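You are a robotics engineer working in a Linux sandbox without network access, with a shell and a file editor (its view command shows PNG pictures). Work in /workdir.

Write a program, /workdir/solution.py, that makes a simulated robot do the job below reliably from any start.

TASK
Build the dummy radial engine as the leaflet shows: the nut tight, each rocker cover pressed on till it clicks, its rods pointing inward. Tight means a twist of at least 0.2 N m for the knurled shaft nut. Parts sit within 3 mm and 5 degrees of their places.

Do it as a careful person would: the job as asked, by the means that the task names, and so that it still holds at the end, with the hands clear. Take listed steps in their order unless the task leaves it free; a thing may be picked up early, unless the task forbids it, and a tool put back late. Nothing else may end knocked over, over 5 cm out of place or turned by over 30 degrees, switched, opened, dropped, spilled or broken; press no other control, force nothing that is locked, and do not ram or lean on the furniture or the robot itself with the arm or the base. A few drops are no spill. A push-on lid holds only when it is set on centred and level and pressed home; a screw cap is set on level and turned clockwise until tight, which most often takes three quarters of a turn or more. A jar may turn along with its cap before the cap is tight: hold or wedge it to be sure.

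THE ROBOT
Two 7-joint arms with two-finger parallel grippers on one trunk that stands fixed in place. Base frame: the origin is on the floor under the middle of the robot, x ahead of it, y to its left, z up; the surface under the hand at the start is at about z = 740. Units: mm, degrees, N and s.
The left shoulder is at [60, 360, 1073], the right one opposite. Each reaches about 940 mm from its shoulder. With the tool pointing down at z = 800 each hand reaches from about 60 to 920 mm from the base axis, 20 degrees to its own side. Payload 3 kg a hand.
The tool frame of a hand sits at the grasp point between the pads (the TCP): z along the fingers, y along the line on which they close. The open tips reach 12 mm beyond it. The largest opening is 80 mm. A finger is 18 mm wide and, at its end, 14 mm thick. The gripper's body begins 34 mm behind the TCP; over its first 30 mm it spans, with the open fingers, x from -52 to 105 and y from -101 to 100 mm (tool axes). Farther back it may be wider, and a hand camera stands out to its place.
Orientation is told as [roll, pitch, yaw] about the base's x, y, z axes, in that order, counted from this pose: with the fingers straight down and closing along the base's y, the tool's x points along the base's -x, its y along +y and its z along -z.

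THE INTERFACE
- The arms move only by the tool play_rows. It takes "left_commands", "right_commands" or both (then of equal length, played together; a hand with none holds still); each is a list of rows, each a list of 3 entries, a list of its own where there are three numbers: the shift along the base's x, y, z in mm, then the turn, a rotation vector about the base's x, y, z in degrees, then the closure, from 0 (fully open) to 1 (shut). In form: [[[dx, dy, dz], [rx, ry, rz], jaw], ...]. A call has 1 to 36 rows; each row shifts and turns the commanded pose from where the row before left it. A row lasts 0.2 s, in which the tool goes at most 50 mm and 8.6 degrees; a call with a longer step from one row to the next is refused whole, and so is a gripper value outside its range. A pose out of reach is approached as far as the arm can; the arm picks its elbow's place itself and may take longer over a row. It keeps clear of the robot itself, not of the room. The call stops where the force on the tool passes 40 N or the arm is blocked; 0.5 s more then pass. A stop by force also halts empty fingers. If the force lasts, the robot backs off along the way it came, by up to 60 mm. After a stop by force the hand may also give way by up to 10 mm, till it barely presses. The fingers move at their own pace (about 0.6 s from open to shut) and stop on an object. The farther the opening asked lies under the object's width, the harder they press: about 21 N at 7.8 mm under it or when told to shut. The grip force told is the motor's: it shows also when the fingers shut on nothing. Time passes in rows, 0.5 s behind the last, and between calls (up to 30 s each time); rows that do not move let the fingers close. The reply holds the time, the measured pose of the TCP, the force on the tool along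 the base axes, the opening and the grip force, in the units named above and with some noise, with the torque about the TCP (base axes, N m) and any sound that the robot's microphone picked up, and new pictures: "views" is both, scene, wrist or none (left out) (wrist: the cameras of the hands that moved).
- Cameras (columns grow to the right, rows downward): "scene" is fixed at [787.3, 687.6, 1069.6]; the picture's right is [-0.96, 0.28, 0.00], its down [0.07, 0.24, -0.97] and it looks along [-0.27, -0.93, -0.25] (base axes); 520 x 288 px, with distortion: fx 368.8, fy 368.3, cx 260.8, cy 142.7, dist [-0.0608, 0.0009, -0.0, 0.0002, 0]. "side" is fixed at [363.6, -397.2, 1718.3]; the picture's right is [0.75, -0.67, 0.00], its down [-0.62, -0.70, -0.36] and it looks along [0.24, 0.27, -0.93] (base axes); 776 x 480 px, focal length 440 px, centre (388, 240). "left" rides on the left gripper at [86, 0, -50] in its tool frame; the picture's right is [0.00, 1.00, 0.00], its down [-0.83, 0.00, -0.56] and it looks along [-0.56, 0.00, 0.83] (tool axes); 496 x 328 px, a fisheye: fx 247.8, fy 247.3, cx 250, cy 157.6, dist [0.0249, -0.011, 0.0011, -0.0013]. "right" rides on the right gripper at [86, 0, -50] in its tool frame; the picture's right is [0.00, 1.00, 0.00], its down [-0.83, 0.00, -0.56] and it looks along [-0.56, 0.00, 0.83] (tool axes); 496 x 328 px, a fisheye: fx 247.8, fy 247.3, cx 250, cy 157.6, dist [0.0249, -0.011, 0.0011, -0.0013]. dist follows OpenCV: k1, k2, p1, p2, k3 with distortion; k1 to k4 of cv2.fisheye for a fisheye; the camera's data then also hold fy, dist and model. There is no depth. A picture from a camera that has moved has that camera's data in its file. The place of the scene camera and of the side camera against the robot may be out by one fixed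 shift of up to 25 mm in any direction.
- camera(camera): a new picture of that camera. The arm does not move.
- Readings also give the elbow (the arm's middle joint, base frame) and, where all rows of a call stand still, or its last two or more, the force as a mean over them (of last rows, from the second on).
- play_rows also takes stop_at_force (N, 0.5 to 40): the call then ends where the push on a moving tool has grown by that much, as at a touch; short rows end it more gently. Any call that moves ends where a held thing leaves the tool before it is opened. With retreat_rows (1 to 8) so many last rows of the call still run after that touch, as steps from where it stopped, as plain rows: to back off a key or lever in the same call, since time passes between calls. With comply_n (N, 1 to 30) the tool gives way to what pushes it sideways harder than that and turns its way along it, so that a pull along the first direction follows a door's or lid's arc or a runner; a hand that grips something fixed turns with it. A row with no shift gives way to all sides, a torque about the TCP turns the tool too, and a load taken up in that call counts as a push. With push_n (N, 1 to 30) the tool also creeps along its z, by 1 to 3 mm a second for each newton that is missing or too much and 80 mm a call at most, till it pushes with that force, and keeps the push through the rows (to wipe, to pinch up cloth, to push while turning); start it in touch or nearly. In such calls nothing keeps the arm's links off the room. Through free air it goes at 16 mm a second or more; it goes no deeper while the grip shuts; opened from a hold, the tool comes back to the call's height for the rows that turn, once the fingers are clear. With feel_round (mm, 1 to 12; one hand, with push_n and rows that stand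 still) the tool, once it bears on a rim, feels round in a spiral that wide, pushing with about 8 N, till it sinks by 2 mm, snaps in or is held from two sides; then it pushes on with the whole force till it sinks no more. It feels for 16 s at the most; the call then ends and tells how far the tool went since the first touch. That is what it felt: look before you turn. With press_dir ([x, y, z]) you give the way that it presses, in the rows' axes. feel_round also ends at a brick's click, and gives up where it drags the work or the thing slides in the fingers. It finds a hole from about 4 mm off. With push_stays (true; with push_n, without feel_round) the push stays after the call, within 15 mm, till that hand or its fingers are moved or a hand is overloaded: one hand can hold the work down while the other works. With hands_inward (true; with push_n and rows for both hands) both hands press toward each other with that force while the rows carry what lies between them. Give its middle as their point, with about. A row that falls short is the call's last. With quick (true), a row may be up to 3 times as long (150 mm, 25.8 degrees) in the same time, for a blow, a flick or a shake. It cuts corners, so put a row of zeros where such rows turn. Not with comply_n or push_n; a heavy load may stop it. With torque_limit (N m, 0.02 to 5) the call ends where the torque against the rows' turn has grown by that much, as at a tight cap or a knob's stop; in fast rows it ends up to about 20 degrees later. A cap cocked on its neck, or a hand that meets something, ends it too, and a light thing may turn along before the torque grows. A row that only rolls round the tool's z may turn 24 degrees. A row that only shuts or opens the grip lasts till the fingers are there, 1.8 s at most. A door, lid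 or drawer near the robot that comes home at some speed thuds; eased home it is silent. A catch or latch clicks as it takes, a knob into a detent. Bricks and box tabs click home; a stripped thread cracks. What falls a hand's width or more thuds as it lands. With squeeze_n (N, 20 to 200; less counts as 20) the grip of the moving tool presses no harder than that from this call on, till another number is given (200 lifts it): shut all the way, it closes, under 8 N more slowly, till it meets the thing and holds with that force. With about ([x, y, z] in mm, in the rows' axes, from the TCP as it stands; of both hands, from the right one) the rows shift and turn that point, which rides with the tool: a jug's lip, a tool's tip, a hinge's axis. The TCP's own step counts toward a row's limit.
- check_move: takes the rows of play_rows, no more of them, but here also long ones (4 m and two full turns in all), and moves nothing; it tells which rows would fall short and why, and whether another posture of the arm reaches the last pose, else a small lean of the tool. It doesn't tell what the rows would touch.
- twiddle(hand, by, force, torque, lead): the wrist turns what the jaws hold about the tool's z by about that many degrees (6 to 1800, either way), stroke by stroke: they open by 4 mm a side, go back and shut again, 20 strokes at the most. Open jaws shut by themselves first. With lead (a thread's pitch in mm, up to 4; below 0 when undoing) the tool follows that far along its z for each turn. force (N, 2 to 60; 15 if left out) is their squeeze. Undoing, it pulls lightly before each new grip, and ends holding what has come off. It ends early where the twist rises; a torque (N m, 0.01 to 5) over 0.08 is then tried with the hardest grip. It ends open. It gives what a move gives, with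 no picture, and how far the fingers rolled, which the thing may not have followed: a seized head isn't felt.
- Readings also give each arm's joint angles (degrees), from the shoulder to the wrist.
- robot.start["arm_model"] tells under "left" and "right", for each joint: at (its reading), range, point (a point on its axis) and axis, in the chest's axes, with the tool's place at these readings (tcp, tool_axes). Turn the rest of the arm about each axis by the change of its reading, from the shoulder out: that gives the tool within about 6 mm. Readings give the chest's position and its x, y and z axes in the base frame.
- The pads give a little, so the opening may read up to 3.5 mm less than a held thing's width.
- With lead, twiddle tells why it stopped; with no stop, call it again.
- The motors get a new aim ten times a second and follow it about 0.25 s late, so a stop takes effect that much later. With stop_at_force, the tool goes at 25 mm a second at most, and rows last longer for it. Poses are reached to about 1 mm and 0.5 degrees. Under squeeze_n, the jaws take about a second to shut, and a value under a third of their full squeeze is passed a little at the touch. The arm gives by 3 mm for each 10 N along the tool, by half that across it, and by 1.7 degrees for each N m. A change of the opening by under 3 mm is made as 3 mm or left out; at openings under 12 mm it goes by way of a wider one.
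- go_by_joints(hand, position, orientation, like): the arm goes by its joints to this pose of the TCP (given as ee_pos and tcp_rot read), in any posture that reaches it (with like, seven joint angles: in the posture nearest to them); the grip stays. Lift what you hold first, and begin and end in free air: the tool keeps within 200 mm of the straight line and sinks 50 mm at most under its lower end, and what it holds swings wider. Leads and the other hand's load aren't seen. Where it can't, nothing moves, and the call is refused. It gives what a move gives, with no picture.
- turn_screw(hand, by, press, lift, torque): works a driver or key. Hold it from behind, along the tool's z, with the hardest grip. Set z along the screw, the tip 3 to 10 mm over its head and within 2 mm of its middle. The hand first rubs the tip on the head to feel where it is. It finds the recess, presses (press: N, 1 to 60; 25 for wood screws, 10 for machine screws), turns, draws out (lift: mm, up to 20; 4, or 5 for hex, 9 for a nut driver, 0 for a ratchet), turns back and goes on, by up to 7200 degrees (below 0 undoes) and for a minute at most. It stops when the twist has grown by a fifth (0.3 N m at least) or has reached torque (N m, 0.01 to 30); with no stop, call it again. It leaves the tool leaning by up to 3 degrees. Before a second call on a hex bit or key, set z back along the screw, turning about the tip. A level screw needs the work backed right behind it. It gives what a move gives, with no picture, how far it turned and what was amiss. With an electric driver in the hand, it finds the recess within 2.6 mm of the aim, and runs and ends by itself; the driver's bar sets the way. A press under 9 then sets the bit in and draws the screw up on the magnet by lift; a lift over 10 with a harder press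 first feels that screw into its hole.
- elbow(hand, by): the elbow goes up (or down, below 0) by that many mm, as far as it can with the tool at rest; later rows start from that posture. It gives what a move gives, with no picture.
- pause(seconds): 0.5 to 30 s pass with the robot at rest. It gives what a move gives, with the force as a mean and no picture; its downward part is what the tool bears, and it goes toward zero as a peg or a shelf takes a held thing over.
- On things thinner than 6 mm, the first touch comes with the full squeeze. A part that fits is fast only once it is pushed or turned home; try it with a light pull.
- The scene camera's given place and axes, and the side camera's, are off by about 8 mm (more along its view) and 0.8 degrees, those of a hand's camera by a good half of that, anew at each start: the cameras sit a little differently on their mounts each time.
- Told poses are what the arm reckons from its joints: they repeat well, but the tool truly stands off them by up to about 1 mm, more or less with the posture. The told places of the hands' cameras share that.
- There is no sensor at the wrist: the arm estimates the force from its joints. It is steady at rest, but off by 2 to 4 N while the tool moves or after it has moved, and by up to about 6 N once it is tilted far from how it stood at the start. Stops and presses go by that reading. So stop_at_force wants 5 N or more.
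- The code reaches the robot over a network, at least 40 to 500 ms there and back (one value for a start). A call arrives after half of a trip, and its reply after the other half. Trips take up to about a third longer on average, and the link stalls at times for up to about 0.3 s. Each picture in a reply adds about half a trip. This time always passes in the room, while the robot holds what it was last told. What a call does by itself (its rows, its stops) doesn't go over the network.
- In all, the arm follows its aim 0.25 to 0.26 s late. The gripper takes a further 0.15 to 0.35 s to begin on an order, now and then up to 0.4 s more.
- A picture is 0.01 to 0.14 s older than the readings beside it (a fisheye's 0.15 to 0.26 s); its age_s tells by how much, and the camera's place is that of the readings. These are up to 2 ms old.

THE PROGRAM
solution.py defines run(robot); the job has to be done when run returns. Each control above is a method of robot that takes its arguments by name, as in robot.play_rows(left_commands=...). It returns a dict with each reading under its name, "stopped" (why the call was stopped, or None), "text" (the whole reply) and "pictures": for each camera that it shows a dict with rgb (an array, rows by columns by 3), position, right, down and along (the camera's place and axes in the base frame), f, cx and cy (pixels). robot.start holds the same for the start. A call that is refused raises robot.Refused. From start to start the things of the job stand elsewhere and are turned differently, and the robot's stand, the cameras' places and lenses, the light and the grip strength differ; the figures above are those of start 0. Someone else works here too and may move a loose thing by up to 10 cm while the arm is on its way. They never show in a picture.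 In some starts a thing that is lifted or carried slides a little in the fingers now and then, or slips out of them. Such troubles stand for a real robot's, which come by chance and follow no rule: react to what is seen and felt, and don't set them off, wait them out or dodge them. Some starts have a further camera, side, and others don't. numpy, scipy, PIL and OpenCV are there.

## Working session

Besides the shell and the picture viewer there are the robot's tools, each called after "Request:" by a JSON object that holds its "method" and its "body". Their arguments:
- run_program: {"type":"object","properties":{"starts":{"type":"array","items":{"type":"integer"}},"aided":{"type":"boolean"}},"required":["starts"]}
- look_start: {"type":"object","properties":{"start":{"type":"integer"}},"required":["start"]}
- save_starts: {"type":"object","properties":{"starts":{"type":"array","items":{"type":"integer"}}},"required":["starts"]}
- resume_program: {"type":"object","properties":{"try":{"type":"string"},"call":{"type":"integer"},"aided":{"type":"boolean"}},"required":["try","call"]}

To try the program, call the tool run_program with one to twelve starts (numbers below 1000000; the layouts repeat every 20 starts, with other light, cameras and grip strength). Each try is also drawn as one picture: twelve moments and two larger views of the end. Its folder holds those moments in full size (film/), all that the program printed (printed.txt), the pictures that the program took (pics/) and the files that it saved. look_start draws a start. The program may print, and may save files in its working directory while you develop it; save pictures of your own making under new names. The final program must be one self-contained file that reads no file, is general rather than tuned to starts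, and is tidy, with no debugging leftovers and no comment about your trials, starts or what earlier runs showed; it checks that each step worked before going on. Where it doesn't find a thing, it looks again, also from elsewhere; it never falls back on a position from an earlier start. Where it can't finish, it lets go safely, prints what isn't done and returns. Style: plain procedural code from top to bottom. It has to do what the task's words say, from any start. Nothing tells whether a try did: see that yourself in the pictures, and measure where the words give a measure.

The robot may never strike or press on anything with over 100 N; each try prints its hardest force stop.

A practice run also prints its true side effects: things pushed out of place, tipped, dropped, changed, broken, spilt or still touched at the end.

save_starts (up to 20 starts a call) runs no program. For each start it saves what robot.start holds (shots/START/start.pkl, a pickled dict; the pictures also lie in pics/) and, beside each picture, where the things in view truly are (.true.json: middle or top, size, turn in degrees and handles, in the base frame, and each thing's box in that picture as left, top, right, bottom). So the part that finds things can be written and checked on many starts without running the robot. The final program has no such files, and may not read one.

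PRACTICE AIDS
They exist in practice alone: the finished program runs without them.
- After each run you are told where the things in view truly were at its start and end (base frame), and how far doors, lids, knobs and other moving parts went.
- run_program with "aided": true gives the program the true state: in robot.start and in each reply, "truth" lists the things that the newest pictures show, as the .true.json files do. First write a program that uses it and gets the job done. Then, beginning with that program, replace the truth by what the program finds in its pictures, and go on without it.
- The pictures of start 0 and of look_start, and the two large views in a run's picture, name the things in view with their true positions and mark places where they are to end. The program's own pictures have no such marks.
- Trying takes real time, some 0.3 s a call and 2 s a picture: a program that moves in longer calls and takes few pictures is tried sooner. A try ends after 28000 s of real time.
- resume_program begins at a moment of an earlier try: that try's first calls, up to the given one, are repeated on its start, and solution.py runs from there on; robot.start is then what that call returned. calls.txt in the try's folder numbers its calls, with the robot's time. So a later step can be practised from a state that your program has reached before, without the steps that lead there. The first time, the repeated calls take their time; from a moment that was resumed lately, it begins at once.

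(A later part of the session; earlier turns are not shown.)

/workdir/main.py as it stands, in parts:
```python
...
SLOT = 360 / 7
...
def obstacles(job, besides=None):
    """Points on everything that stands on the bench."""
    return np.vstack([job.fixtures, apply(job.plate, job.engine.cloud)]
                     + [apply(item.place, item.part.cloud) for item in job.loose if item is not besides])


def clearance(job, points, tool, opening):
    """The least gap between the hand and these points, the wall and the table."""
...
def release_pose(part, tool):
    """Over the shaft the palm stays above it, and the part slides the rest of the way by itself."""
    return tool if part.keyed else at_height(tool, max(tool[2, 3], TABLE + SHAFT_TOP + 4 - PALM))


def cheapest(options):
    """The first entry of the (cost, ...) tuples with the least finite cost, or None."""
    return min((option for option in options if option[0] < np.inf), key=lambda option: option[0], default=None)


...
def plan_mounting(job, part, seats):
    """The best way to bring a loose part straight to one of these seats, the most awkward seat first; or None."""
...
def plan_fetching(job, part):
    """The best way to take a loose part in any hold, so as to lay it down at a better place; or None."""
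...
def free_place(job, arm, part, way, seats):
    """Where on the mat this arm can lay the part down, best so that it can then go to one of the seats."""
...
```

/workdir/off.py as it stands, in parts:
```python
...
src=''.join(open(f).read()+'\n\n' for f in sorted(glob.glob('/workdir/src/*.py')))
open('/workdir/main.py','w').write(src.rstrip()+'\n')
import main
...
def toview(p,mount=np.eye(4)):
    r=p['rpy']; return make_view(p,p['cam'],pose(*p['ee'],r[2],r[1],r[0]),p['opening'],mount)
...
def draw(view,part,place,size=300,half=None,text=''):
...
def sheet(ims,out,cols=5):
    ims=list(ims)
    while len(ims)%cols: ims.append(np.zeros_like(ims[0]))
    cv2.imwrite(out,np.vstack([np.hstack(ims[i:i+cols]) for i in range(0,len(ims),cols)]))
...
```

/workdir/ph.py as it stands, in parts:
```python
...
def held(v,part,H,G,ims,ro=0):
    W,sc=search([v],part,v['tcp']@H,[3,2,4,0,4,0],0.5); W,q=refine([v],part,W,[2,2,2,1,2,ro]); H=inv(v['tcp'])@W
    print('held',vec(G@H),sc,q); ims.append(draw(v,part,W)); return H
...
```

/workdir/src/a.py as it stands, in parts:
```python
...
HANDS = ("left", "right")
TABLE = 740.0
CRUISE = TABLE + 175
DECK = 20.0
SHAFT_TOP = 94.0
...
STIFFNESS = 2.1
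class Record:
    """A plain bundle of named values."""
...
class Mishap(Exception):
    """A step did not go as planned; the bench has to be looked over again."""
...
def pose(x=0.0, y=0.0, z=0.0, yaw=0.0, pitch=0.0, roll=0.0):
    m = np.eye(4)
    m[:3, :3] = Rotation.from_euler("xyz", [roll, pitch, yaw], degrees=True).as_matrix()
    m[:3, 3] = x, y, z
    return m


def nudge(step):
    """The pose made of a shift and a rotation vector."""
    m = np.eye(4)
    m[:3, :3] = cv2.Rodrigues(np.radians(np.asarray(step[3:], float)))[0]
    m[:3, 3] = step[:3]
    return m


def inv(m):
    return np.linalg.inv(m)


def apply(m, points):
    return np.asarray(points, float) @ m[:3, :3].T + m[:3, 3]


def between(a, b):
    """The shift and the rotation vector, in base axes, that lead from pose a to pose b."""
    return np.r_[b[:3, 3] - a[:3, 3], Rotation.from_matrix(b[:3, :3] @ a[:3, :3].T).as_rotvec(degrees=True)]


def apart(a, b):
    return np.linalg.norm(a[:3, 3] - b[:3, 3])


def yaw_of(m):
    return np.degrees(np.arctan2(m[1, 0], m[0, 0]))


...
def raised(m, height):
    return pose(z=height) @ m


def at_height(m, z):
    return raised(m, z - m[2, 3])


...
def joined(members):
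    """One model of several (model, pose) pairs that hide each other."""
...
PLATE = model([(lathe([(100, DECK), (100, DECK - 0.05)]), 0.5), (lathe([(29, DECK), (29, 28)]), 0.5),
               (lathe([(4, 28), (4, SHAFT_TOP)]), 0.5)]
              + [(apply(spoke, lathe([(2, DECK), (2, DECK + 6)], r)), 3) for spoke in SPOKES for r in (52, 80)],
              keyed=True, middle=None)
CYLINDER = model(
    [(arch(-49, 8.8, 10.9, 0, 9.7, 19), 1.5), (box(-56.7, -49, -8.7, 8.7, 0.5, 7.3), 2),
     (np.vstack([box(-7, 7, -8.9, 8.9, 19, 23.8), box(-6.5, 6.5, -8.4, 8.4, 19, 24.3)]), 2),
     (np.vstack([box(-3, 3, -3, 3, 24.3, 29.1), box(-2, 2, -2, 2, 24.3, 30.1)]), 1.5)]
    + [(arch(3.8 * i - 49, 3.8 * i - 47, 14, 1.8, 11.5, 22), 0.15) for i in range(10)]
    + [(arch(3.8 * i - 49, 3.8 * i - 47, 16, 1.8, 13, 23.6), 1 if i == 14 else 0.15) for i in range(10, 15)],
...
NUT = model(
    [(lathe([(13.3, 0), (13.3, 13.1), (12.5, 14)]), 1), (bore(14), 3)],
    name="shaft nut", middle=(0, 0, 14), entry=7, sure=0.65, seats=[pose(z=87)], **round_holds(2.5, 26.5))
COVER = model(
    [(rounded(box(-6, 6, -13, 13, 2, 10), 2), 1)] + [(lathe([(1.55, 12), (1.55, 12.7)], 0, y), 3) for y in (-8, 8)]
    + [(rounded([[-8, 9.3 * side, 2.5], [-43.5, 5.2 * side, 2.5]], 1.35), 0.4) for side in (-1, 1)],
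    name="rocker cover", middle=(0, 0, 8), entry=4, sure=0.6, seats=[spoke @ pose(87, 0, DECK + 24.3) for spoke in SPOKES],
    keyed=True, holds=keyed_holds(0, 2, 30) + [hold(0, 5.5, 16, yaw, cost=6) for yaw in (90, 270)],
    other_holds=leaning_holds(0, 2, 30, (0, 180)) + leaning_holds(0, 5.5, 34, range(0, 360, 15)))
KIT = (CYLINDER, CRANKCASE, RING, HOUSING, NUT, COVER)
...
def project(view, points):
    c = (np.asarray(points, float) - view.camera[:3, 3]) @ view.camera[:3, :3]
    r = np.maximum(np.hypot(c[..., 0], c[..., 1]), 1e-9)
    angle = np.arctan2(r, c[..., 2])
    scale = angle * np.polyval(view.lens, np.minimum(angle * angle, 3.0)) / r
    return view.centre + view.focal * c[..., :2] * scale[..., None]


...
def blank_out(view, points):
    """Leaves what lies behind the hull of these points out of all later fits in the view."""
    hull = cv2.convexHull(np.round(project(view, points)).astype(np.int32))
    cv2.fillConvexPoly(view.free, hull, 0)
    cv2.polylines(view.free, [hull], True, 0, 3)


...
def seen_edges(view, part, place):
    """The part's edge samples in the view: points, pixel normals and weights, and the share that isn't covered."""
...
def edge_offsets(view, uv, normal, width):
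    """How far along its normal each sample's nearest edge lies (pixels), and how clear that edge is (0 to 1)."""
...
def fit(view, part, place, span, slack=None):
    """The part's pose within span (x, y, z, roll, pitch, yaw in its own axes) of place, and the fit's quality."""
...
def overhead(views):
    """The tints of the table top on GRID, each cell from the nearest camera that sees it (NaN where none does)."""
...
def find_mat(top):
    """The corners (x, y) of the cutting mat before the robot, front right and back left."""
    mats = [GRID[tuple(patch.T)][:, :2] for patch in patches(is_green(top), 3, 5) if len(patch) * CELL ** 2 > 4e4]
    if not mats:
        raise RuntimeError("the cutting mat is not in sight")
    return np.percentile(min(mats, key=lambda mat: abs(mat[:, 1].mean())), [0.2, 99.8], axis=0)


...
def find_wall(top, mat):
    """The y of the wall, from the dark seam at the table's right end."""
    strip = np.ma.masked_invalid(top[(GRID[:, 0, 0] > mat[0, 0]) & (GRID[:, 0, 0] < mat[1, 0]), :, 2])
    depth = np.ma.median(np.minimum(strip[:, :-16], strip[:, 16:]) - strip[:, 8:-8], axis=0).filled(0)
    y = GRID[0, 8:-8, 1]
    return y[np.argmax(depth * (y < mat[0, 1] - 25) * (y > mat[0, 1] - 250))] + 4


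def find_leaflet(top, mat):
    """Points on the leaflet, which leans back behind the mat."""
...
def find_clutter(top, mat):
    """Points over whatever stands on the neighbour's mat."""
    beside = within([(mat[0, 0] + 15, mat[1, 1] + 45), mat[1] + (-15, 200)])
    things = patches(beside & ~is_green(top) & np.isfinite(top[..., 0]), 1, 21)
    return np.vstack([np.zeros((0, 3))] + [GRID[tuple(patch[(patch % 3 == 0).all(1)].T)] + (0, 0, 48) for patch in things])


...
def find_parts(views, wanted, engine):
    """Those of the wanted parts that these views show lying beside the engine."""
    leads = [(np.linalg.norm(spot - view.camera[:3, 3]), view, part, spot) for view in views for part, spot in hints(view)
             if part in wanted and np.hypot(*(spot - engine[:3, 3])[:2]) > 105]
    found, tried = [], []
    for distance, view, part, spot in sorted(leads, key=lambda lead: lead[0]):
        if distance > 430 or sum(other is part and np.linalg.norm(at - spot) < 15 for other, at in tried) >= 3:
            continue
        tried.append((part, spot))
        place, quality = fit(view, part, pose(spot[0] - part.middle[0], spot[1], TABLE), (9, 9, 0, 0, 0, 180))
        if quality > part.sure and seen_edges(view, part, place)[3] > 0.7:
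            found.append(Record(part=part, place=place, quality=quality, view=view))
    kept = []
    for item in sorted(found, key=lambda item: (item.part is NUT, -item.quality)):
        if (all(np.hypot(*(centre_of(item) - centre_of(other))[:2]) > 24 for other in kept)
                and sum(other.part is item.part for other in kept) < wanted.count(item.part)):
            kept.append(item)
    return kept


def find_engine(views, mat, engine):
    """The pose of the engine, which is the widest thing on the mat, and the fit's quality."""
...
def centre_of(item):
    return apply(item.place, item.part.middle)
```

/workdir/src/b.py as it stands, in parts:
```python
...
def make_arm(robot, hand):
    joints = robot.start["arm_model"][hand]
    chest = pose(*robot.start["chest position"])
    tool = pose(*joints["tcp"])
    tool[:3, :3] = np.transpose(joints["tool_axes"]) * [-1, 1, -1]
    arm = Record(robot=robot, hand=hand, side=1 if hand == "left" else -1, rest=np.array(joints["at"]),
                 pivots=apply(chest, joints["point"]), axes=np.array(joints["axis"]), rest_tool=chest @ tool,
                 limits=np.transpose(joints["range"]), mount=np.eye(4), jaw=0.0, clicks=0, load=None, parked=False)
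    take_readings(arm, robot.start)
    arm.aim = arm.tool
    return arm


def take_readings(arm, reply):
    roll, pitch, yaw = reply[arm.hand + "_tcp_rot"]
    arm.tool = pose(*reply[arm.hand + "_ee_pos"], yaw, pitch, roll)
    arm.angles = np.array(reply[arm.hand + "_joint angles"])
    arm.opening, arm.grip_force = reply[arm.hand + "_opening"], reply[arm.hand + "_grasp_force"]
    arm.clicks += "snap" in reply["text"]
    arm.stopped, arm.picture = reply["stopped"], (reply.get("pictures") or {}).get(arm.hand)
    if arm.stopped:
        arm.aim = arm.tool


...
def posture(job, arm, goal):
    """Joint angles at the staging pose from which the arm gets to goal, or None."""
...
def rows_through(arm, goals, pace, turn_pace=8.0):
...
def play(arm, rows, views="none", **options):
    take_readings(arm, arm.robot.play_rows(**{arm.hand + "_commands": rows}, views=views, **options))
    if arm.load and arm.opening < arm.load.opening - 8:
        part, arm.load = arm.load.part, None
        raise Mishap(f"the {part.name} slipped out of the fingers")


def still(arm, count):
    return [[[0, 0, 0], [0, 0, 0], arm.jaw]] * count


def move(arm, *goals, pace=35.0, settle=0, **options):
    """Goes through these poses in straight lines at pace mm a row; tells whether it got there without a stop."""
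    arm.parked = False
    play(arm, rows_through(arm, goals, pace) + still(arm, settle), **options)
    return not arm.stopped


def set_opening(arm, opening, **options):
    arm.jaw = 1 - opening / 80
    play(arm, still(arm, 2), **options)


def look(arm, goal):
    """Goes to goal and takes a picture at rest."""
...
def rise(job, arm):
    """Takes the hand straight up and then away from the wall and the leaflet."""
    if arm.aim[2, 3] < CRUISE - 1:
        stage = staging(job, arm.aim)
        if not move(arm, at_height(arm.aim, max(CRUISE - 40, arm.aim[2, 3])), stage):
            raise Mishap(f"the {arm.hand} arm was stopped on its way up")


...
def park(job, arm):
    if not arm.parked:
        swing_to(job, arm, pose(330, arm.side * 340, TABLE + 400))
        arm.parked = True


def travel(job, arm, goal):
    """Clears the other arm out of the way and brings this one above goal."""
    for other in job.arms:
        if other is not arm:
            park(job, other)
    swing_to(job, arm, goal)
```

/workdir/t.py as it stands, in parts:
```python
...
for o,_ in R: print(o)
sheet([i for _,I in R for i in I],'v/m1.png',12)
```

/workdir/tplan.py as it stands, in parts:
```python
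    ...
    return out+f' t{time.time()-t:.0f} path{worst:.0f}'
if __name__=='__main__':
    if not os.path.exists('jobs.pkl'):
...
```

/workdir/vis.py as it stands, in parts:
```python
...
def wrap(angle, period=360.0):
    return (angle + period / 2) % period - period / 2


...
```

```bash
cd /workdir && cat > src/d.py <<'E'
# Looking the bench over

def look_past_load(job, arm, goal):
    travel(job, arm, goal)
    view = look(arm, goal)
    if arm.load:
        blank_out(view, apply(view.tool @ arm.load.held, arm.load.part.cloud))
    return view


def survey_views(job):
    """Pictures of the whole mat and its surroundings; the arm with a load goes last."""
    views, middle = [], job.mat[:, 1].mean()
    for arm in sorted(job.arms, key=lambda arm: arm.load is not None):
        inner, outer = (middle + 130, middle + 310) if arm.side > 0 else (middle - 90, max(middle - 250, job.wall + 160))
        for ahead, y, pitch in ((60, outer, 20), (260, outer, 8), (260, inner, 8), (60, inner, 20)):
            goal = pose(job.mat[0, 0] + ahead, y, TABLE + 260, pitch=pitch) @ pose(86, 0, -50)
            goal = next((at for at in (pose(-back) @ goal for back in range(0, 200, 20)) if posture(job, arm, at) is not None), None)
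            if goal is not None:
                views.append(look_past_load(job, arm, goal))
    return views


def read_room(job):
    """Finds the mat and what the hands must keep clear of. Returns the pictures that it took."""
    views = [look_past_load(job, arm, pose(430, arm.side * 250, TABLE + 280, pitch=15)) for arm in job.arms]
    job.mat = find_mat(overhead(views))
    job.wall = find_wall(overhead(views), job.mat)
    near = survey_views(job)
    top = overhead(views + near)
    job.mat = find_mat(top)
    job.wall, job.leaflet, job.clutter = find_wall(top, job.mat), find_leaflet(top, job.mat), find_clutter(top, job.mat)
    job.fixtures, job.leaflet_foot = np.vstack([job.leaflet, job.clutter]), job.leaflet[:, 0].min(initial=1000)
    return near


def locate_engine(job, views):
    job.plate, quality = find_engine(views, job.mat, job.engine)
    if quality < 0.5:
        raise Mishap("the engine is not in sight")


def locate_parts(job, views):
    for view in views:
        view.camera = view.told @ job.arms[HANDS.index(view.hand)].mount
    carried = [arm.load.part for arm in job.arms if arm.load]
    wanted = [part for part in KIT for _ in open_seats(job, part)[carried.count(part):]]
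    job.loose = find_parts(views, wanted, job.plate)
    clutter = job.clutter
    for item in job.loose:
        clutter = clutter[np.linalg.norm(clutter[:, :2] - centre_of(item)[:2], axis=1) > 60]
    job.fixtures = np.vstack([job.leaflet, clutter])


def fit_mount(views, plate):
    """How the camera truly sits, from views of the bare plate; with the plate's pose and the misfit in pixels."""
    matches = []
    for view in views:
        points, normal, weight, _ = seen_edges(view, PLATE, view.plate)
        uv = project(view, apply(view.plate, points))
        offset, strength = edge_offsets(view, uv, normal, 1.5)
        matches.append((view, points, normal, (uv * normal).sum(1) + offset, np.sqrt(weight * strength / 4)))

    def misfit(x):
        errors = [x / [10, 10, 10, 1, 1, 1, 50, 50, 50]]
        for view, points, normal, measured, trust in matches:
            view.camera = view.told @ nudge(x[:6])
            uv = project(view, apply(plate @ pose(x[6], x[7], 0, x[8]), points))
            errors.append(trust * ((uv * normal).sum(1) - measured))
        return np.concatenate(errors)

    result = least_squares(misfit, np.zeros(9), loss="soft_l1", f_scale=0.3)
    x = result.x
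    return nudge(x[:6]), plate @ pose(x[6], x[7], 0, x[8]), np.abs(result.fun[9:]).sum() / sum(m[4].sum() for m in matches)


def calibrate(job, arm):
    """Measures the hand camera's place by looking at the bare plate from several sides."""
    views, centre = [], job.plate[:3, 3]
    for yaw, height, x, y in ((0, 165, -10, 70), (0, 125, 20, -70), (90, 155, 10, 60), (90, 125, 30, -50),
                              (180, 125, 20, -60), (180, 165, -10, 60)):
        wish = pose(*centre + (0, 0, height), -arm.side * yaw) @ pose(x, y)
        toward = (arm.pivots[0] - centre) * [1, 1, 0]
        goals = [pose(*toward / np.linalg.norm(toward) * back) @ wish for back in range(0, 120, 20)]
        goal = next((at for at in goals if clearance(job, obstacles(job), at, 80) > 15 and posture(job, arm, at) is not None), None)
        if goal is not None:
            view = look_past_load(job, arm, goal)
            view.plate, quality = fit(view, PLATE, job.plate, (14, 14, 8, 0, 0, 4), (3, 3, 3, 1, 1, 2))
            if quality < 0.55:
                raise Mishap("the plate is not where it was")
            views.append(view)
    mount, plate, misfit = fit_mount(views, job.plate)
    if len(views) < 4 or misfit > 0.8:
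        raise Mishap("the views of the plate do not agree")
    arm.mount, job.plate, arm.calibrated = mount, plate, True


# Handling the parts

def open_seats(job, part):
    return [seat for seat in part.seats if not any(other is part and apart(seat, at) < 10 for other, at in job.mounted)]


def set_mounted(job, mounted):
    job.mounted, job.engine = mounted, joined([(PLATE, np.eye(4))] + mounted)


def pick(job, plan):
    """Takes the part up. Returns False, with its new place noted, where it no longer lies as planned."""
    arm, item, way, part = plan.arm, plan.item, plan.way, plan.item.part
    above = raised(plan.start @ way.grasp, 75)
    travel(job, arm, plan.start @ way.grasp)
    arm.jaw = 1 - way.opening / 80
    place, quality = fit(look(arm, above), part, plan.start, (10, 10, 0, 0, 0, 180))
    if quality < part.sure:
        raise Mishap(f"a {part.name} is not where it was")
    item.place, goal = place, place @ way.grasp
    if abs(between(plan.start, place)[5]) > 8 or clearance(job, obstacles(job, item), goal, way.opening) < 2:
        return False
    item.failures += 1
    if not (move(arm, raised(goal, 45)) and move(arm, goal, stop_at_force=10)):
        raise Mishap(f"the hand met something on its way to a {part.name}")
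    set_opening(arm, 0)
    if not min(way.width - 4.5, 12 if part is COVER else 99) < arm.opening < way.width + 4:
        set_opening(arm, way.opening)
        raise Mishap(f"the fingers did not close well on a {part.name}")
    job.loose.remove(item)
    arm.load = Record(part=part, way=way, held=inv(way.grasp), opening=arm.opening)
    rise(job, arm)
    return True


def let_go(arm):
    opening, arm.load = arm.load.way.opening, None
    set_opening(arm, opening)


def see_load(arm, view):
    """Measures how the part lies in the fingers, and leaves it out of later fits in the view."""
    load = arm.load
    start = view.tool @ load.held
    frame = np.eye(4)
    sideways = abs(load.held[0, 0]) < 0.7
    for span in ((2.5, 1.5, 3, 0, 4, 0), (6, 2, 9, 0, 20, 0)):
        span = np.array(span, float)[[1, 0, 2, 4, 3, 5]] if sideways else span
        place, quality = fit(view, load.part, start, span, (2, 2, 2, 1, 1, 1) if load.part.keyed else (2, 2, 1, 0.5, 1, 0))
        if quality > load.part.sure + 0.1:
            break
    if quality < load.part.sure - 0.1:
        raise Mishap(f"the {load.part.name} does not lie well in the fingers")
    load.held = inv(view.tool) @ place
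    blank_out(view, apply(place, load.part.cloud))


def see_seat(job, view, part, seat):
    """Where this seat is, by the engine's place in the view."""
    plate, quality = fit(view, job.engine, job.plate, (5, 5, 0, 0, 0, 3), (2, 2, 1, 0.15, 0.15, 2))
    if quality < 0.5:
        raise Mishap("the engine is not where it was")
    job.plate = pose(*plate[:2, 3], TABLE, yaw_of(plate))
    place = at_height(plate @ seat, TABLE + seat[2, 3])
    if part is COVER:
        head = pose(z=COVER.seats[0][2, 3] - DECK)
        cylinder, quality = fit(view, CYLINDER, place @ inv(head), (1.5, 1.5, 0, 0, 0, 1.5), (1, 1, 0, 0, 0, 1))
        place = cylinder @ head if quality > CYLINDER.sure else place
    return pose(*place[:3, 3], yaw_of(place))


def enter(arm, part, goal):
    """Lowers the part onto its pegs, stud, boss or shaft, circling a little if it rests on them."""
    deep = raised(goal, part.entry - 7)
    move(arm, raised(goal, part.entry + 8), pace=25)
    move(arm, deep, pace=3)
    for radius in (1.2, 2.2, None):
        if arm.stopped or arm.tool[2, 3] - goal[2, 3] < part.entry - 2:
            return not arm.stopped
        if radius:
            turns = np.radians(np.arange(0, 361, 30))
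            move(arm, *[pose(radius * np.cos(a), radius * np.sin(a)) @ deep @ pose(yaw=radius * np.sin(2 * a) * part.keyed)
                        for a in turns], deep)
    return False


def insert(job, arm, seat):
    """Brings the load to its seat and lets go of it there. Returns the seat's pose, or None if it won't go on."""
    part = arm.load.part
    travel(job, arm, job.plate @ seat @ inv(arm.load.held))
    hover = at_height(job.plate @ seat, TABLE + SHAFT_TOP + 15) @ inv(arm.load.held)
    for _ in range(3):
        view = look(arm, hover)
        see_load(arm, view)
        place = see_seat(job, view, part, seat)
        goal = place @ inv(arm.load.held)
        move(arm, at_height(goal, hover[2, 3]))
        if enter(arm, part, goal):
            rest = release_pose(part, raised(goal, -1))
            if rest[2, 3] < arm.aim[2, 3]:
                move(arm, rest, stop_at_force=10)
            let_go(arm)
            return place
        hover = raised(goal, part.entry + 18)
    return None


def lay_down(job, arm):
    """Puts the load on a free place of the mat."""
    part, way = arm.load.part, arm.load.way
    place = free_place(job, arm, part, way, open_seats(job, part))
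    goal = place @ way.grasp
    travel(job, arm, goal)
    move(arm, at_height(goal, CRUISE - 40), raised(goal, 25))
    move(arm, raised(goal, 0.5), stop_at_force=8)
    let_go(arm)
    job.loose.append(Record(part=part, place=place, failures=0))
    rise(job, arm)


def see_seated(view, part, place):
    """The part's pose at or just above this place, whether that is home, and the fit's quality."""
    span = (2, 2, 7, 0, 4, 2) if part.keyed else (1, 1, 12, 0, 0, 0)
    seen, quality = fit(view, part, place, span, (1, 1, 2, 2, 2, 2) if part.keyed else (0.5, 0.5, 2, 2, 2, 0))
    return seen, quality


def press_cover(arm, place):
    """Presses the cover home with the shut fingertips, till it clicks."""
    clicks = arm.clicks
    top = pose(*place[:3, 3] + (0, 0, 24), yaw_of(place) + 90 * round(between(place, arm.aim)[5] / 90))
    arm.jaw = 1.0
    move(arm, raised(top, 15), settle=3)
    for force in (22, 34):
        if arm.clicks == clicks:
            move(arm, raised(top, -force / STIFFNESS), pace=3)
    move(arm, raised(top, 30))
    return arm.clicks > clicks


def mount_one(job, part):
    """Takes one step toward having one more part of this kind on the engine."""
    seats = open_seats(job, part)
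    direct = plan_mounting(job, part, seats)
    plan = direct or plan_fetching(job, part)
    if not plan:
        raise Mishap(f"no {part.name} can be taken")
    if not pick(job, plan):
        return
    arm, clicks = plan.arm, plan.arm.clicks
    place = insert(job, arm, plan.seat) if direct else None
    if place is None:
        lay_down(job, arm)
        return
    seen, quality = see_seated(look(arm, raised(arm.tool, 45)), part, place)
    error = between(place, seen)
    if quality < part.sure - 0.1:
        raise Mishap(f"the {part.name} is not on its seat")
    if np.linalg.norm(error[:3]) > (5 if part is COVER else 2.5) or np.linalg.norm(error[3:]) > 5:
        job.loose.append(Record(part=part, place=seen, failures=0))
        return
    if part is COVER and arm.clicks == clicks and not press_cover(arm, seen @ pose(z=-error[2])):
        job.undone.append("a rocker cover did not click")
    set_mounted(job, job.mounted + [(part, plan.seat)])


def tighten_nut(job):
    """Runs the nut down and turns on till the fingers skid over its knurl, which shows in their opening."""
    centre = job.plate[:2, 3]
    options = []
    for arm in job.arms:
        for yaw in range(-180, 180, 10):
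            angles = posture(job, arm, pose(*centre, TABLE + 94.5, yaw))
            if angles is not None:
                options.append((abs(angles[6] - arm.limits[:, 6].mean()) - 5 * arm.strength, arm, yaw))
    if not options:
        raise RuntimeError("the nut is out of reach")
    _, arm, yaw = cheapest(options)
    seat = pose(z=NUT.seats[0][2, 3])
    middle = pose(*centre, TABLE + 94.5, yaw)
    travel(job, arm, middle)
    arm.jaw = 0.45
    view = look(arm, raised(middle, 45))
    middle = pose(*see_seat(job, view, NUT, seat)[:2, 3], TABLE + 94.5, yaw)
    if not (move(arm, raised(middle, 25)) and move(arm, middle, stop_at_force=10)):
        raise Mishap("the hand met something on its way to the nut")
    skids = 0
    for stroke in range(16):
        arm.jaw = 0.45
        play(arm, still(arm, 1) + rows_through(arm, [middle, middle @ pose(yaw=110)], 35, 23))
        arm.jaw = 1.0
        play(arm, still(arm, 2) + rows_through(arm, [middle, middle @ pose(yaw=-85)], 35, 23))
        openings = [arm.opening]
        for turn in (-92.5, -100, -107.5):
            move(arm, middle @ pose(yaw=turn))
            openings.append(arm.opening)
        skids = skids + 1 if np.ptp(openings) > 0.35 else 0
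        if skids == 3:
            break
    set_opening(arm, 44)
    rise(job, arm)
    set_mounted(job, job.mounted[:-1] + [(NUT, pose(z=80))])
    job.tight = True
E
cat > src/e.py <<'E'
# The job

def look_over(job):
    """Finds the engine and the loose parts anew, and measures the cameras' places if that is still to do."""
    views = read_room(job) if job.mat is None else survey_views(job)
    locate_engine(job, views)
    for arm in job.arms:
        if not arm.calibrated:
            calibrate(job, arm)
    locate_parts(job, views)
    for arm in job.arms:
        if arm.load:
            lay_down(job, arm)


def build(job):
    for part in KIT:
        for _ in range(3 * len(part.seats) + 3):
            if open_seats(job, part):
                mount_one(job, part)
        if open_seats(job, part):
            raise RuntimeError(f"a {part.name} would not go on")
        if part is NUT and not job.tight:
            tighten_nut(job)


def run(robot):
    job = Record(arms=[make_arm(robot, hand) for hand in HANDS], mat=None, wall=-1000.0, leaflet_foot=1000.0,
                 loose=[], tight=False, undone=[])
    set_mounted(job, [])
    for _ in range(12):
        try:
            look_over(job)
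            build(job)
            break
        except Mishap as mishap:
            print("Looking again:", mishap)
    for arm in job.arms:
        park(job, arm)
    print(job.undone, len(job.mounted))
E
python3 - <<'E'
s=open('/workdir/src/b.py').read()
s=s.replace("load=None, parked=False)","load=None, parked=False,\n                 calibrated=False, strength=0.0)")
s=s.replace('''    arm.opening, arm.grip_force = reply[arm.hand + "_opening"], reply[arm.hand + "_grasp_force"]
''','''    arm.opening, arm.strength = reply[arm.hand + "_opening"], max(arm.strength, reply[arm.hand + "_grasp_force"])
''')
open('/workdir/src/b.py','w').write(s)
s=open('/workdir/src/a.py').read()
s=s.replace("quality=quality, view=view))","quality=quality, failures=0))")
open('/workdir/src/a.py','w').write(s)
E
cat > tmp1.py <<'E'
from off import *
for s in (4,6,19):
    P=pickle.load(open(f'runs/004_start{s}/pics.pkl','rb'))
    print(s,[(p['cam'][0],p['tag']) for p in P][:12],len(P)); print(pickle.load(open(f'cal{s}.pkl','rb')))
    break
P=pickle.load(open(f'runs/009_start19/pics.pkl','rb')); print([(p['cam'][0],p['tag']) for p in P])
P=pickle.load(open(f'runs/010_start19/pics.pkl','rb')); print([(p['cam'][0],p['tag']) for p in P])
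E
python3 tmp1.py | cut -c1-900; grep -n "calib\|plate\|held" runs/009_start19/log.txt | cut -c1-200 | head -30
```

```text
4 [('r', 'plate'), ('r', 'plate'), ('r', 'plate'), ('r', 'plate'), ('r', 'plate'), ('r', 'plate'), ('r', 'plate'), ('r', 'plate'), ('r', 'plate'), ('r', 'plate'), ('r', 'plate'), ('r', 'hover')] 72
[475.63 -89.61 -21.18  51.99  79.99 762.85  -0.19  -3.19   0.96  -0.19   0.2    0.2    2.68   1.06   0.12  -0.09   0.1    0.01   1.06  -0.48   1.13  -0.05]
[('l', 'calib'), ('l', 'calib'), ('l', 'calib'), ('l', 'calib'), ('l', 'calib'), ('l', 'calib'), ('l', 'pick'), ('l', 'held'), ('l', 'high'), ('l', 'hover'), ('l', 'down'), ('l', 'after'), ('l', 'pick'), ('l', 'held'), ('l', 'high'), ('l', 'hover'), ('l', 'down'), ('l', 'after'), ('l', 'pick'), ('l', 'held'), ('l', 'high'), ('l', 'hover'), ('l', 'down'), ('l', 'after')]
[('r', 'calib'), ('r', 'calib'), ('r', 'calib'), ('r', 'calib'), ('r', 'calib'), ('r', 'calib'), ('l', 'pick'), ('l', 'held'), ('l', 'high'), ('l', 'hover'), ('l', 'down'), ('l', 'after'), ('r', 'pick'), ('r', 'held'), ('r', 'high'), ('r', 'hover'), ('r', 'down'), ('r', 'after'), ('l', 'pick'), ('l', 'held'), ('l', 'high'), ('l', 'hover'), ('l', 'down'), ('l', 'after'), ('r', 'pick'), ('r', 'held'), ('r', 'high'), ('r', 'hover'), ('r', 'down')]
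8:calib [ 3.1  -0.56  4.65  0.02 -0.13  0.28  1.84 -4.04 -0.31] rms 0.15093100982896482 80 [558.82 -86.05 740.     0.     0.   160.4 ]
16:held0 [-0.08 -0.31  0.26  0.1   0.1   0.13] [ 0.76 -0.68  0.79 -0.01  0.05 -0.34] 0.7064718351715745
19:plate 9 [ 0.03  0.14  0.05 -0.01  0.01 -0.06] res 0.032022815439458126
21:plate 5 [-0.08 -0.1  -0.04  0.08 -0.06  0.08] res 0.3076634415454663
22:held1 [ 1.93 -0.14  1.16  1.14 -0.62  0.39] 0.4327927141734851
39:plate 12 [ 0.14 -0.12  0.05 -0.12  0.1  -0.09] res 0.06601724755130789
49:held0 [ 0.39 -0.29  0.2   0.    0.   -0.02] [ 0.36 -0.05  0.23  0.45  0.45  0.17] 0.6408682810863437
52:plate 7 [-0.18 -0.08  0.09 -0.08  0.06 -0.02] res 0.04907568285925176
54:plate 5 [ 0.11  0.03  0.35 -0.06  0.08 -0.08] res 0.3037310398772121
55:held1 [-0.65 -0.99 -0.05 -0.47 -0.44 -0.16] 0.5539270058226702
72:plate 10 [ 0.06  0.17 -0.33  0.12 -0.07  0.02] res 0.04041968958977407
82:held0 [-0.05  0.17  0.06  0.1   0.1   0.11] [-0.39 -0.03 -0.1   0.07  0.33  0.2 ] 0.6433672633295873
85:plate 6 [ 0.14 -0.06 -0.51  0.04 -0.08  0.12] res 0.059167903574919
87:plate 4 [ 0.74  1.07 -0.88  0.13  0.09  0.13] res 0.5097811770767819
88:held1 [-0.32 -0.27 -0.06 -0.33  0.17  0.26] 0.6081881458109983
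107:plate 8 [-0.94 -0.88  0.95 -0.14 -0.07 -0.3 ] res 0.06887798205985618
```

```bash
cd /workdir && cat > tmp1.py <<'E'
from off import *
for run,h in (('009','left'),('010','right')):
    P=pickle.load(open(f'runs/{run}_start19/pics.pkl','rb'))
    plate=pose(555,-89,740,159.5); V=[]
    t=time.time()
    for p in P:
        if p['tag']=='calib':
            v=toview(p); v.plate,q=fit(v,PLATE,plate,(14,14,8,0,0,4),(3,3,3,1,1,2)); V.append(v); print('  ',between(plate,v.plate),round(q,2))
    m,pl,mis=fit_mount(V,plate); print(between(np.eye(4),m),pl[:3,3],yaw_of(pl),mis,time.time()-t)
    for v in V: v.camera=v.told@m; v.plate,q=fit(v,PLATE,pl,(2,2,0,0,0,1),(1,1,1,.3,.3,1)); print('  ',between(pl,v.plate),round(q,2))
    m,pl,mis=fit_mount(V,pl); print(between(np.eye(4),m),pl[:3,3],yaw_of(pl),mis,time.time()-t)
E
python3 tmp1.py
```

```text
   [ 1.97  0.23  4.77 -0.27 -0.2   1.18] 0.85
   [ 1.22 -0.03  4.57 -0.28 -0.1   1.14] 0.83
   [ 1.15  4.85  4.47 -0.13  0.07  1.17] 0.86
   [ 6.36  5.96  4.34  0.02 -0.15  1.18] 0.82
   [ 5.67  5.82  4.67  0.09 -0.06  1.21] 0.86
   [ 0.84  5.43  4.61 -0.12 -0.03  1.14] 0.84
[ 3.08 -0.52  4.95  0.06 -0.12  0.26] [558.83 -85.99 740.  ] 160.39599304375346 0.3662096829592091 0.8119299411773682
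   [-0.11  0.01  0.23 -0.2  -0.12  0.  ] 0.85
   [-0.09 -0.15  0.16 -0.21 -0.04 -0.03] 0.84
   [ 0.2  -0.02 -0.   -0.06 -0.    0.01] 0.85
   [ 0.05  0.06 -0.09 -0.04 -0.19  0.01] 0.83
   [ 0.02  0.03  0.13  0.05 -0.12  0.04] 0.85
   [-0.03  0.    0.23 -0.04 -0.03 -0.05] 0.84
[ 3.05 -0.56  4.94  0.05 -0.11  0.27] [558.84 -85.99 740.  ] 160.39180624463947 0.3656136445870271 1.0863776206970215
   [ 1.22  4.68 -4.84 -0.16 -0.43  0.65] 0.69
   [ 1.52  5.11 -4.79 -0.11 -0.15  0.48] 0.62
   [-0.22  1.66 -4.77  0.05  0.08  0.72] 0.69
   [ 3.11  0.08 -5.13 -0.08  0.36  0.59] 0.65
   [ 3.4   0.35 -4.74 -0.01  0.03  0.68] 0.66
   [-0.39  1.79 -5.21  0.34 -0.03  0.62] 0.59
[-3.02  4.33 -3.28  0.24  0.2  -0.13] [557.26 -86.37 740.  ] 160.32987579360085 0.47808082323230383 0.6460318565368652
   [ 0.04 -0.19 -0.1  -0.07 -0.14 -0.02] 0.68
   [-0.04 -0.    0.24 -0.05  0.01 -0.1 ] 0.62
   [-0.04  0.14 -0.02 -0.06  0.08  0.01] 0.7
   [ 0.04 -0.03 -0.12 -0.16  0.11  0.02] 0.65
   [-0.   -0.01 -0.44 -0.04  0.05 -0.1 ] 0.66
   [-0.11  0.09 -0.18  0.11  0.04  0.12] 0.6
[-3.    4.48 -3.28  0.27  0.19 -0.16] [557.27 -86.36 740.  ] 160.34898323723462 0.4802392223656737 0.8706450462341309
```

```bash
cd /workdir && cat > wrap.txt <<'E'


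_run = run


def run(robot):
    import os, pickle, sys, time, traceback
    np.set_printoptions(linewidth=250, suppress=True, precision=2)
    offline = getattr(robot, "offline", False)
    log = sys.stdout if offline else open("log.txt", "w", buffering=1)
    tape = open(os.devnull if offline else "tape.pkl", "wb")
    old = REPLAY_HERE
    G = globals()
    state = dict(n=0, quiet=0, job=None)

    def say(*a):
        print(*a, file=log)

    class Proxy:
        Refused = robot.Refused
        start = old[0][2] if old else robot.start

        def __getattr__(self, name):
            def call(**kw):
                state["n"] += 1
                n = state["n"]
                try:
                    r = old[n][2] if n < len(old) else getattr(robot, name)(**kw)
                except robot.Refused as x:
                    say("REFUSED", name, kw.get("position"), kw.get("orientation"), x)
                    state["n"] -= 1
                    raise
                pickle.dump((name, kw, r), tape); tape.flush()
                h = kw.get("hand") or ("left" if "left_commands" in kw else "right")
                heard = [l for l in r["text"].split("\n") if l.startswith("heard")]
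                say(f"#{n} {r['clock']} {h[0]}{'J' if name[0] == 'g' else len(kw.get(h + '_commands', []))}", r[h + "_ee_pos"], r[h + "_tcp_rot"], "op", r[h + "_opening"],
                    r[h + "_grasp_force"], "F", r[h + "_force"], "T", r[h + "_wrist_torque"][2], "PIC" if r.get("pictures") else "", "STOP " + r["stopped"] if r["stopped"] else "", *heard,
                    *([np.round(r[h + "_joint angles"]).astype(int).tolist()] if name[0] == "g" else []))
                return r
            return call
    pickle.dump(("start", {}, Proxy.start), tape)

    def patch(name, after, quiet=0):
        f = G[name]
        def g(*a, **k):
            state["quiet"] += quiet
            try:
                r = f(*a, **k)
            finally:
                state["quiet"] -= quiet
            after(r, *a, **k)
            return r
        G[name] = g

    def on_fit(r, view, part, place, span, slack=None):
        if not state["quiet"]:
            say("   fit", getattr(part, "name", "engine"), "q %.2f" % r[1], between(np.eye(4), inv(place) @ r[0]), "at", r[0][:3, 3], "%.1f" % yaw_of(r[0]))
            if offline:
                robot.fits.append((state["n"], view, part, r[0], r[1], view.free.copy()))
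    patch("fit", on_fit)
    patch("find_parts", lambda r, *a: say("PARTS", [(i.part.name[:3], *i.place[:2, 3].round().astype(int).tolist(), round(yaw_of(i.place)), round(float(i.quality), 2)) for i in r]), 1)
    patch("find_engine", lambda r, *a: say("ENGINE", r[0][:2, 3], round(yaw_of(r[0])), r[1]), 1)
    patch("fit_mount", lambda r, *a: say("MOUNT", between(np.eye(4), r[0]), r[1][:2, 3], round(yaw_of(r[1]), 1), "misfit %.2f" % r[2]))
    patch("read_room", lambda r, job: say("ROOM", job.mat.ravel(), job.wall, job.leaflet_foot, np.ptp(job.leaflet[::34, 1]) if len(job.leaflet) else None, len(job.clutter)))
    def on_plan(r, job, part, *a):
        if r:
            say("PLAN", part.name, r.arm.hand, "hold", (part.holds + part.other_holds).index(r.way), "from", r.start[:3, 3], round(yaw_of(r.start)),
                "seat %d" % round(yaw_of(r.seat) / SLOT) if hasattr(r, "seat") else "RELAY")
    patch("plan_mounting", on_plan)
    patch("plan_fetching", on_plan)
    patch("set_mounted", lambda r, job, m: (state.update(job=job), say("MOUNTED", len(m))))
    patch("enter", lambda r, arm, part, goal: say("ENTER", part.name, r, "height %.1f" % (arm.tool[2, 3] - goal[2, 3]), "err", between(goal, arm.tool)[[0, 1, 5]]))
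    def shout(*a):
        say("SAY", *a)
        if not offline:
            sys.stdout.write(f"#{state['n']} " + " ".join(map(str, a)) + "\n")
    G["print"] = lambda *a, **k: __import__("builtins").print(*a, **k) if k else shout(*a)
    t = time.process_time()
    try:
        _run(Proxy())
    except Exception:
        if offline:
            raise
        shout(traceback.format_exc()[-600:])
    say("END cpu %.0f" % (time.process_time() - t))
E
cat > mk.py <<'E'
"""mk.py [run_dir N] : dev solution (optionally replaying a tape up to call N); mk.py final: the plain program."""
import sys,off
src=open('main.py').read()
if sys.argv[1:]==['final']: open('solution.py','w').write(src); sys.exit()
rep='[]'
if len(sys.argv)>2: rep=f'(lambda f: [pickle.load(f) for _ in range({int(sys.argv[2])+1})])(open("/workdir/runs/{sys.argv[1]}/tape.pkl", "rb"))'
open('solution.py','w').write(src+open('wrap.txt').read().replace('REPLAY_HERE',rep))
E
cat > rp.py <<'E'
"""Offline replay of a tape with the current source (or the run's own with own=True)."""
from off import *
import io,contextlib
class End(BaseException): pass
def tape(run):
    f=open(f'/workdir/runs/{run}/tape.pkl','rb'); T=[]
    while True:
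        try: T.append(pickle.load(f))
        except Exception: return T
def replay(run,upto=10**6,own=False):
    T=tape(run)
    class Robot:
        offline=True; Refused=KeyError; start=T[0][2]; fits=[]; n=0
        def __getattr__(s,name):
            def call(**kw):
                s.n+=1
                if s.n>=min(len(T),upto+1) or T[s.n][0]!=name: raise End()
                return T[s.n][2]
            return call
    src=open(f'/workdir/runs/{run}/solution.py').read().split('\n\n\n_run = run')[0]+'\n' if own else open('/workdir/main.py').read()
    G={'__name__':'x'}; exec(src+open('/workdir/wrap.txt').read().replace('REPLAY_HERE','[]'),G); r=Robot(); out=io.StringIO()
    with contextlib.redirect_stdout(out):
        try: G['run'](r)
        except End: pass
    r.log=out.getvalue(); r.G=G
    return r
def fitsheet(r,sel,out='v/m1.png',size=260,cols=6):
    ims=[]
    for n,v,part,pl,q,free in r.fits:
        if sel(n,getattr(part,'name','engine'),q):
            v.free=free; ims.append(draw(v,part,pl,size,text=f"#{n} {getattr(part,'name','engine')[:3]} {q:.2f}"))
    sheet(ims,out,cols); print(len(ims))
def pics(run,ns,out='v/m1.png',cols=3):
    T=tape(run); ims=[]
    for n in ns:
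        for p in T[n][2]['pictures'].values():
            im=(255*(p['rgb'][::-1,::-1,::-1]/255.)**0.8).astype(np.uint8).copy(); cv2.putText(im,str(n),(5,18),0,0.6,(255,255,255),2); ims.append(im)
    sheet(ims,out,cols)
E
python3 mk.py
```

```text
(no output)
```

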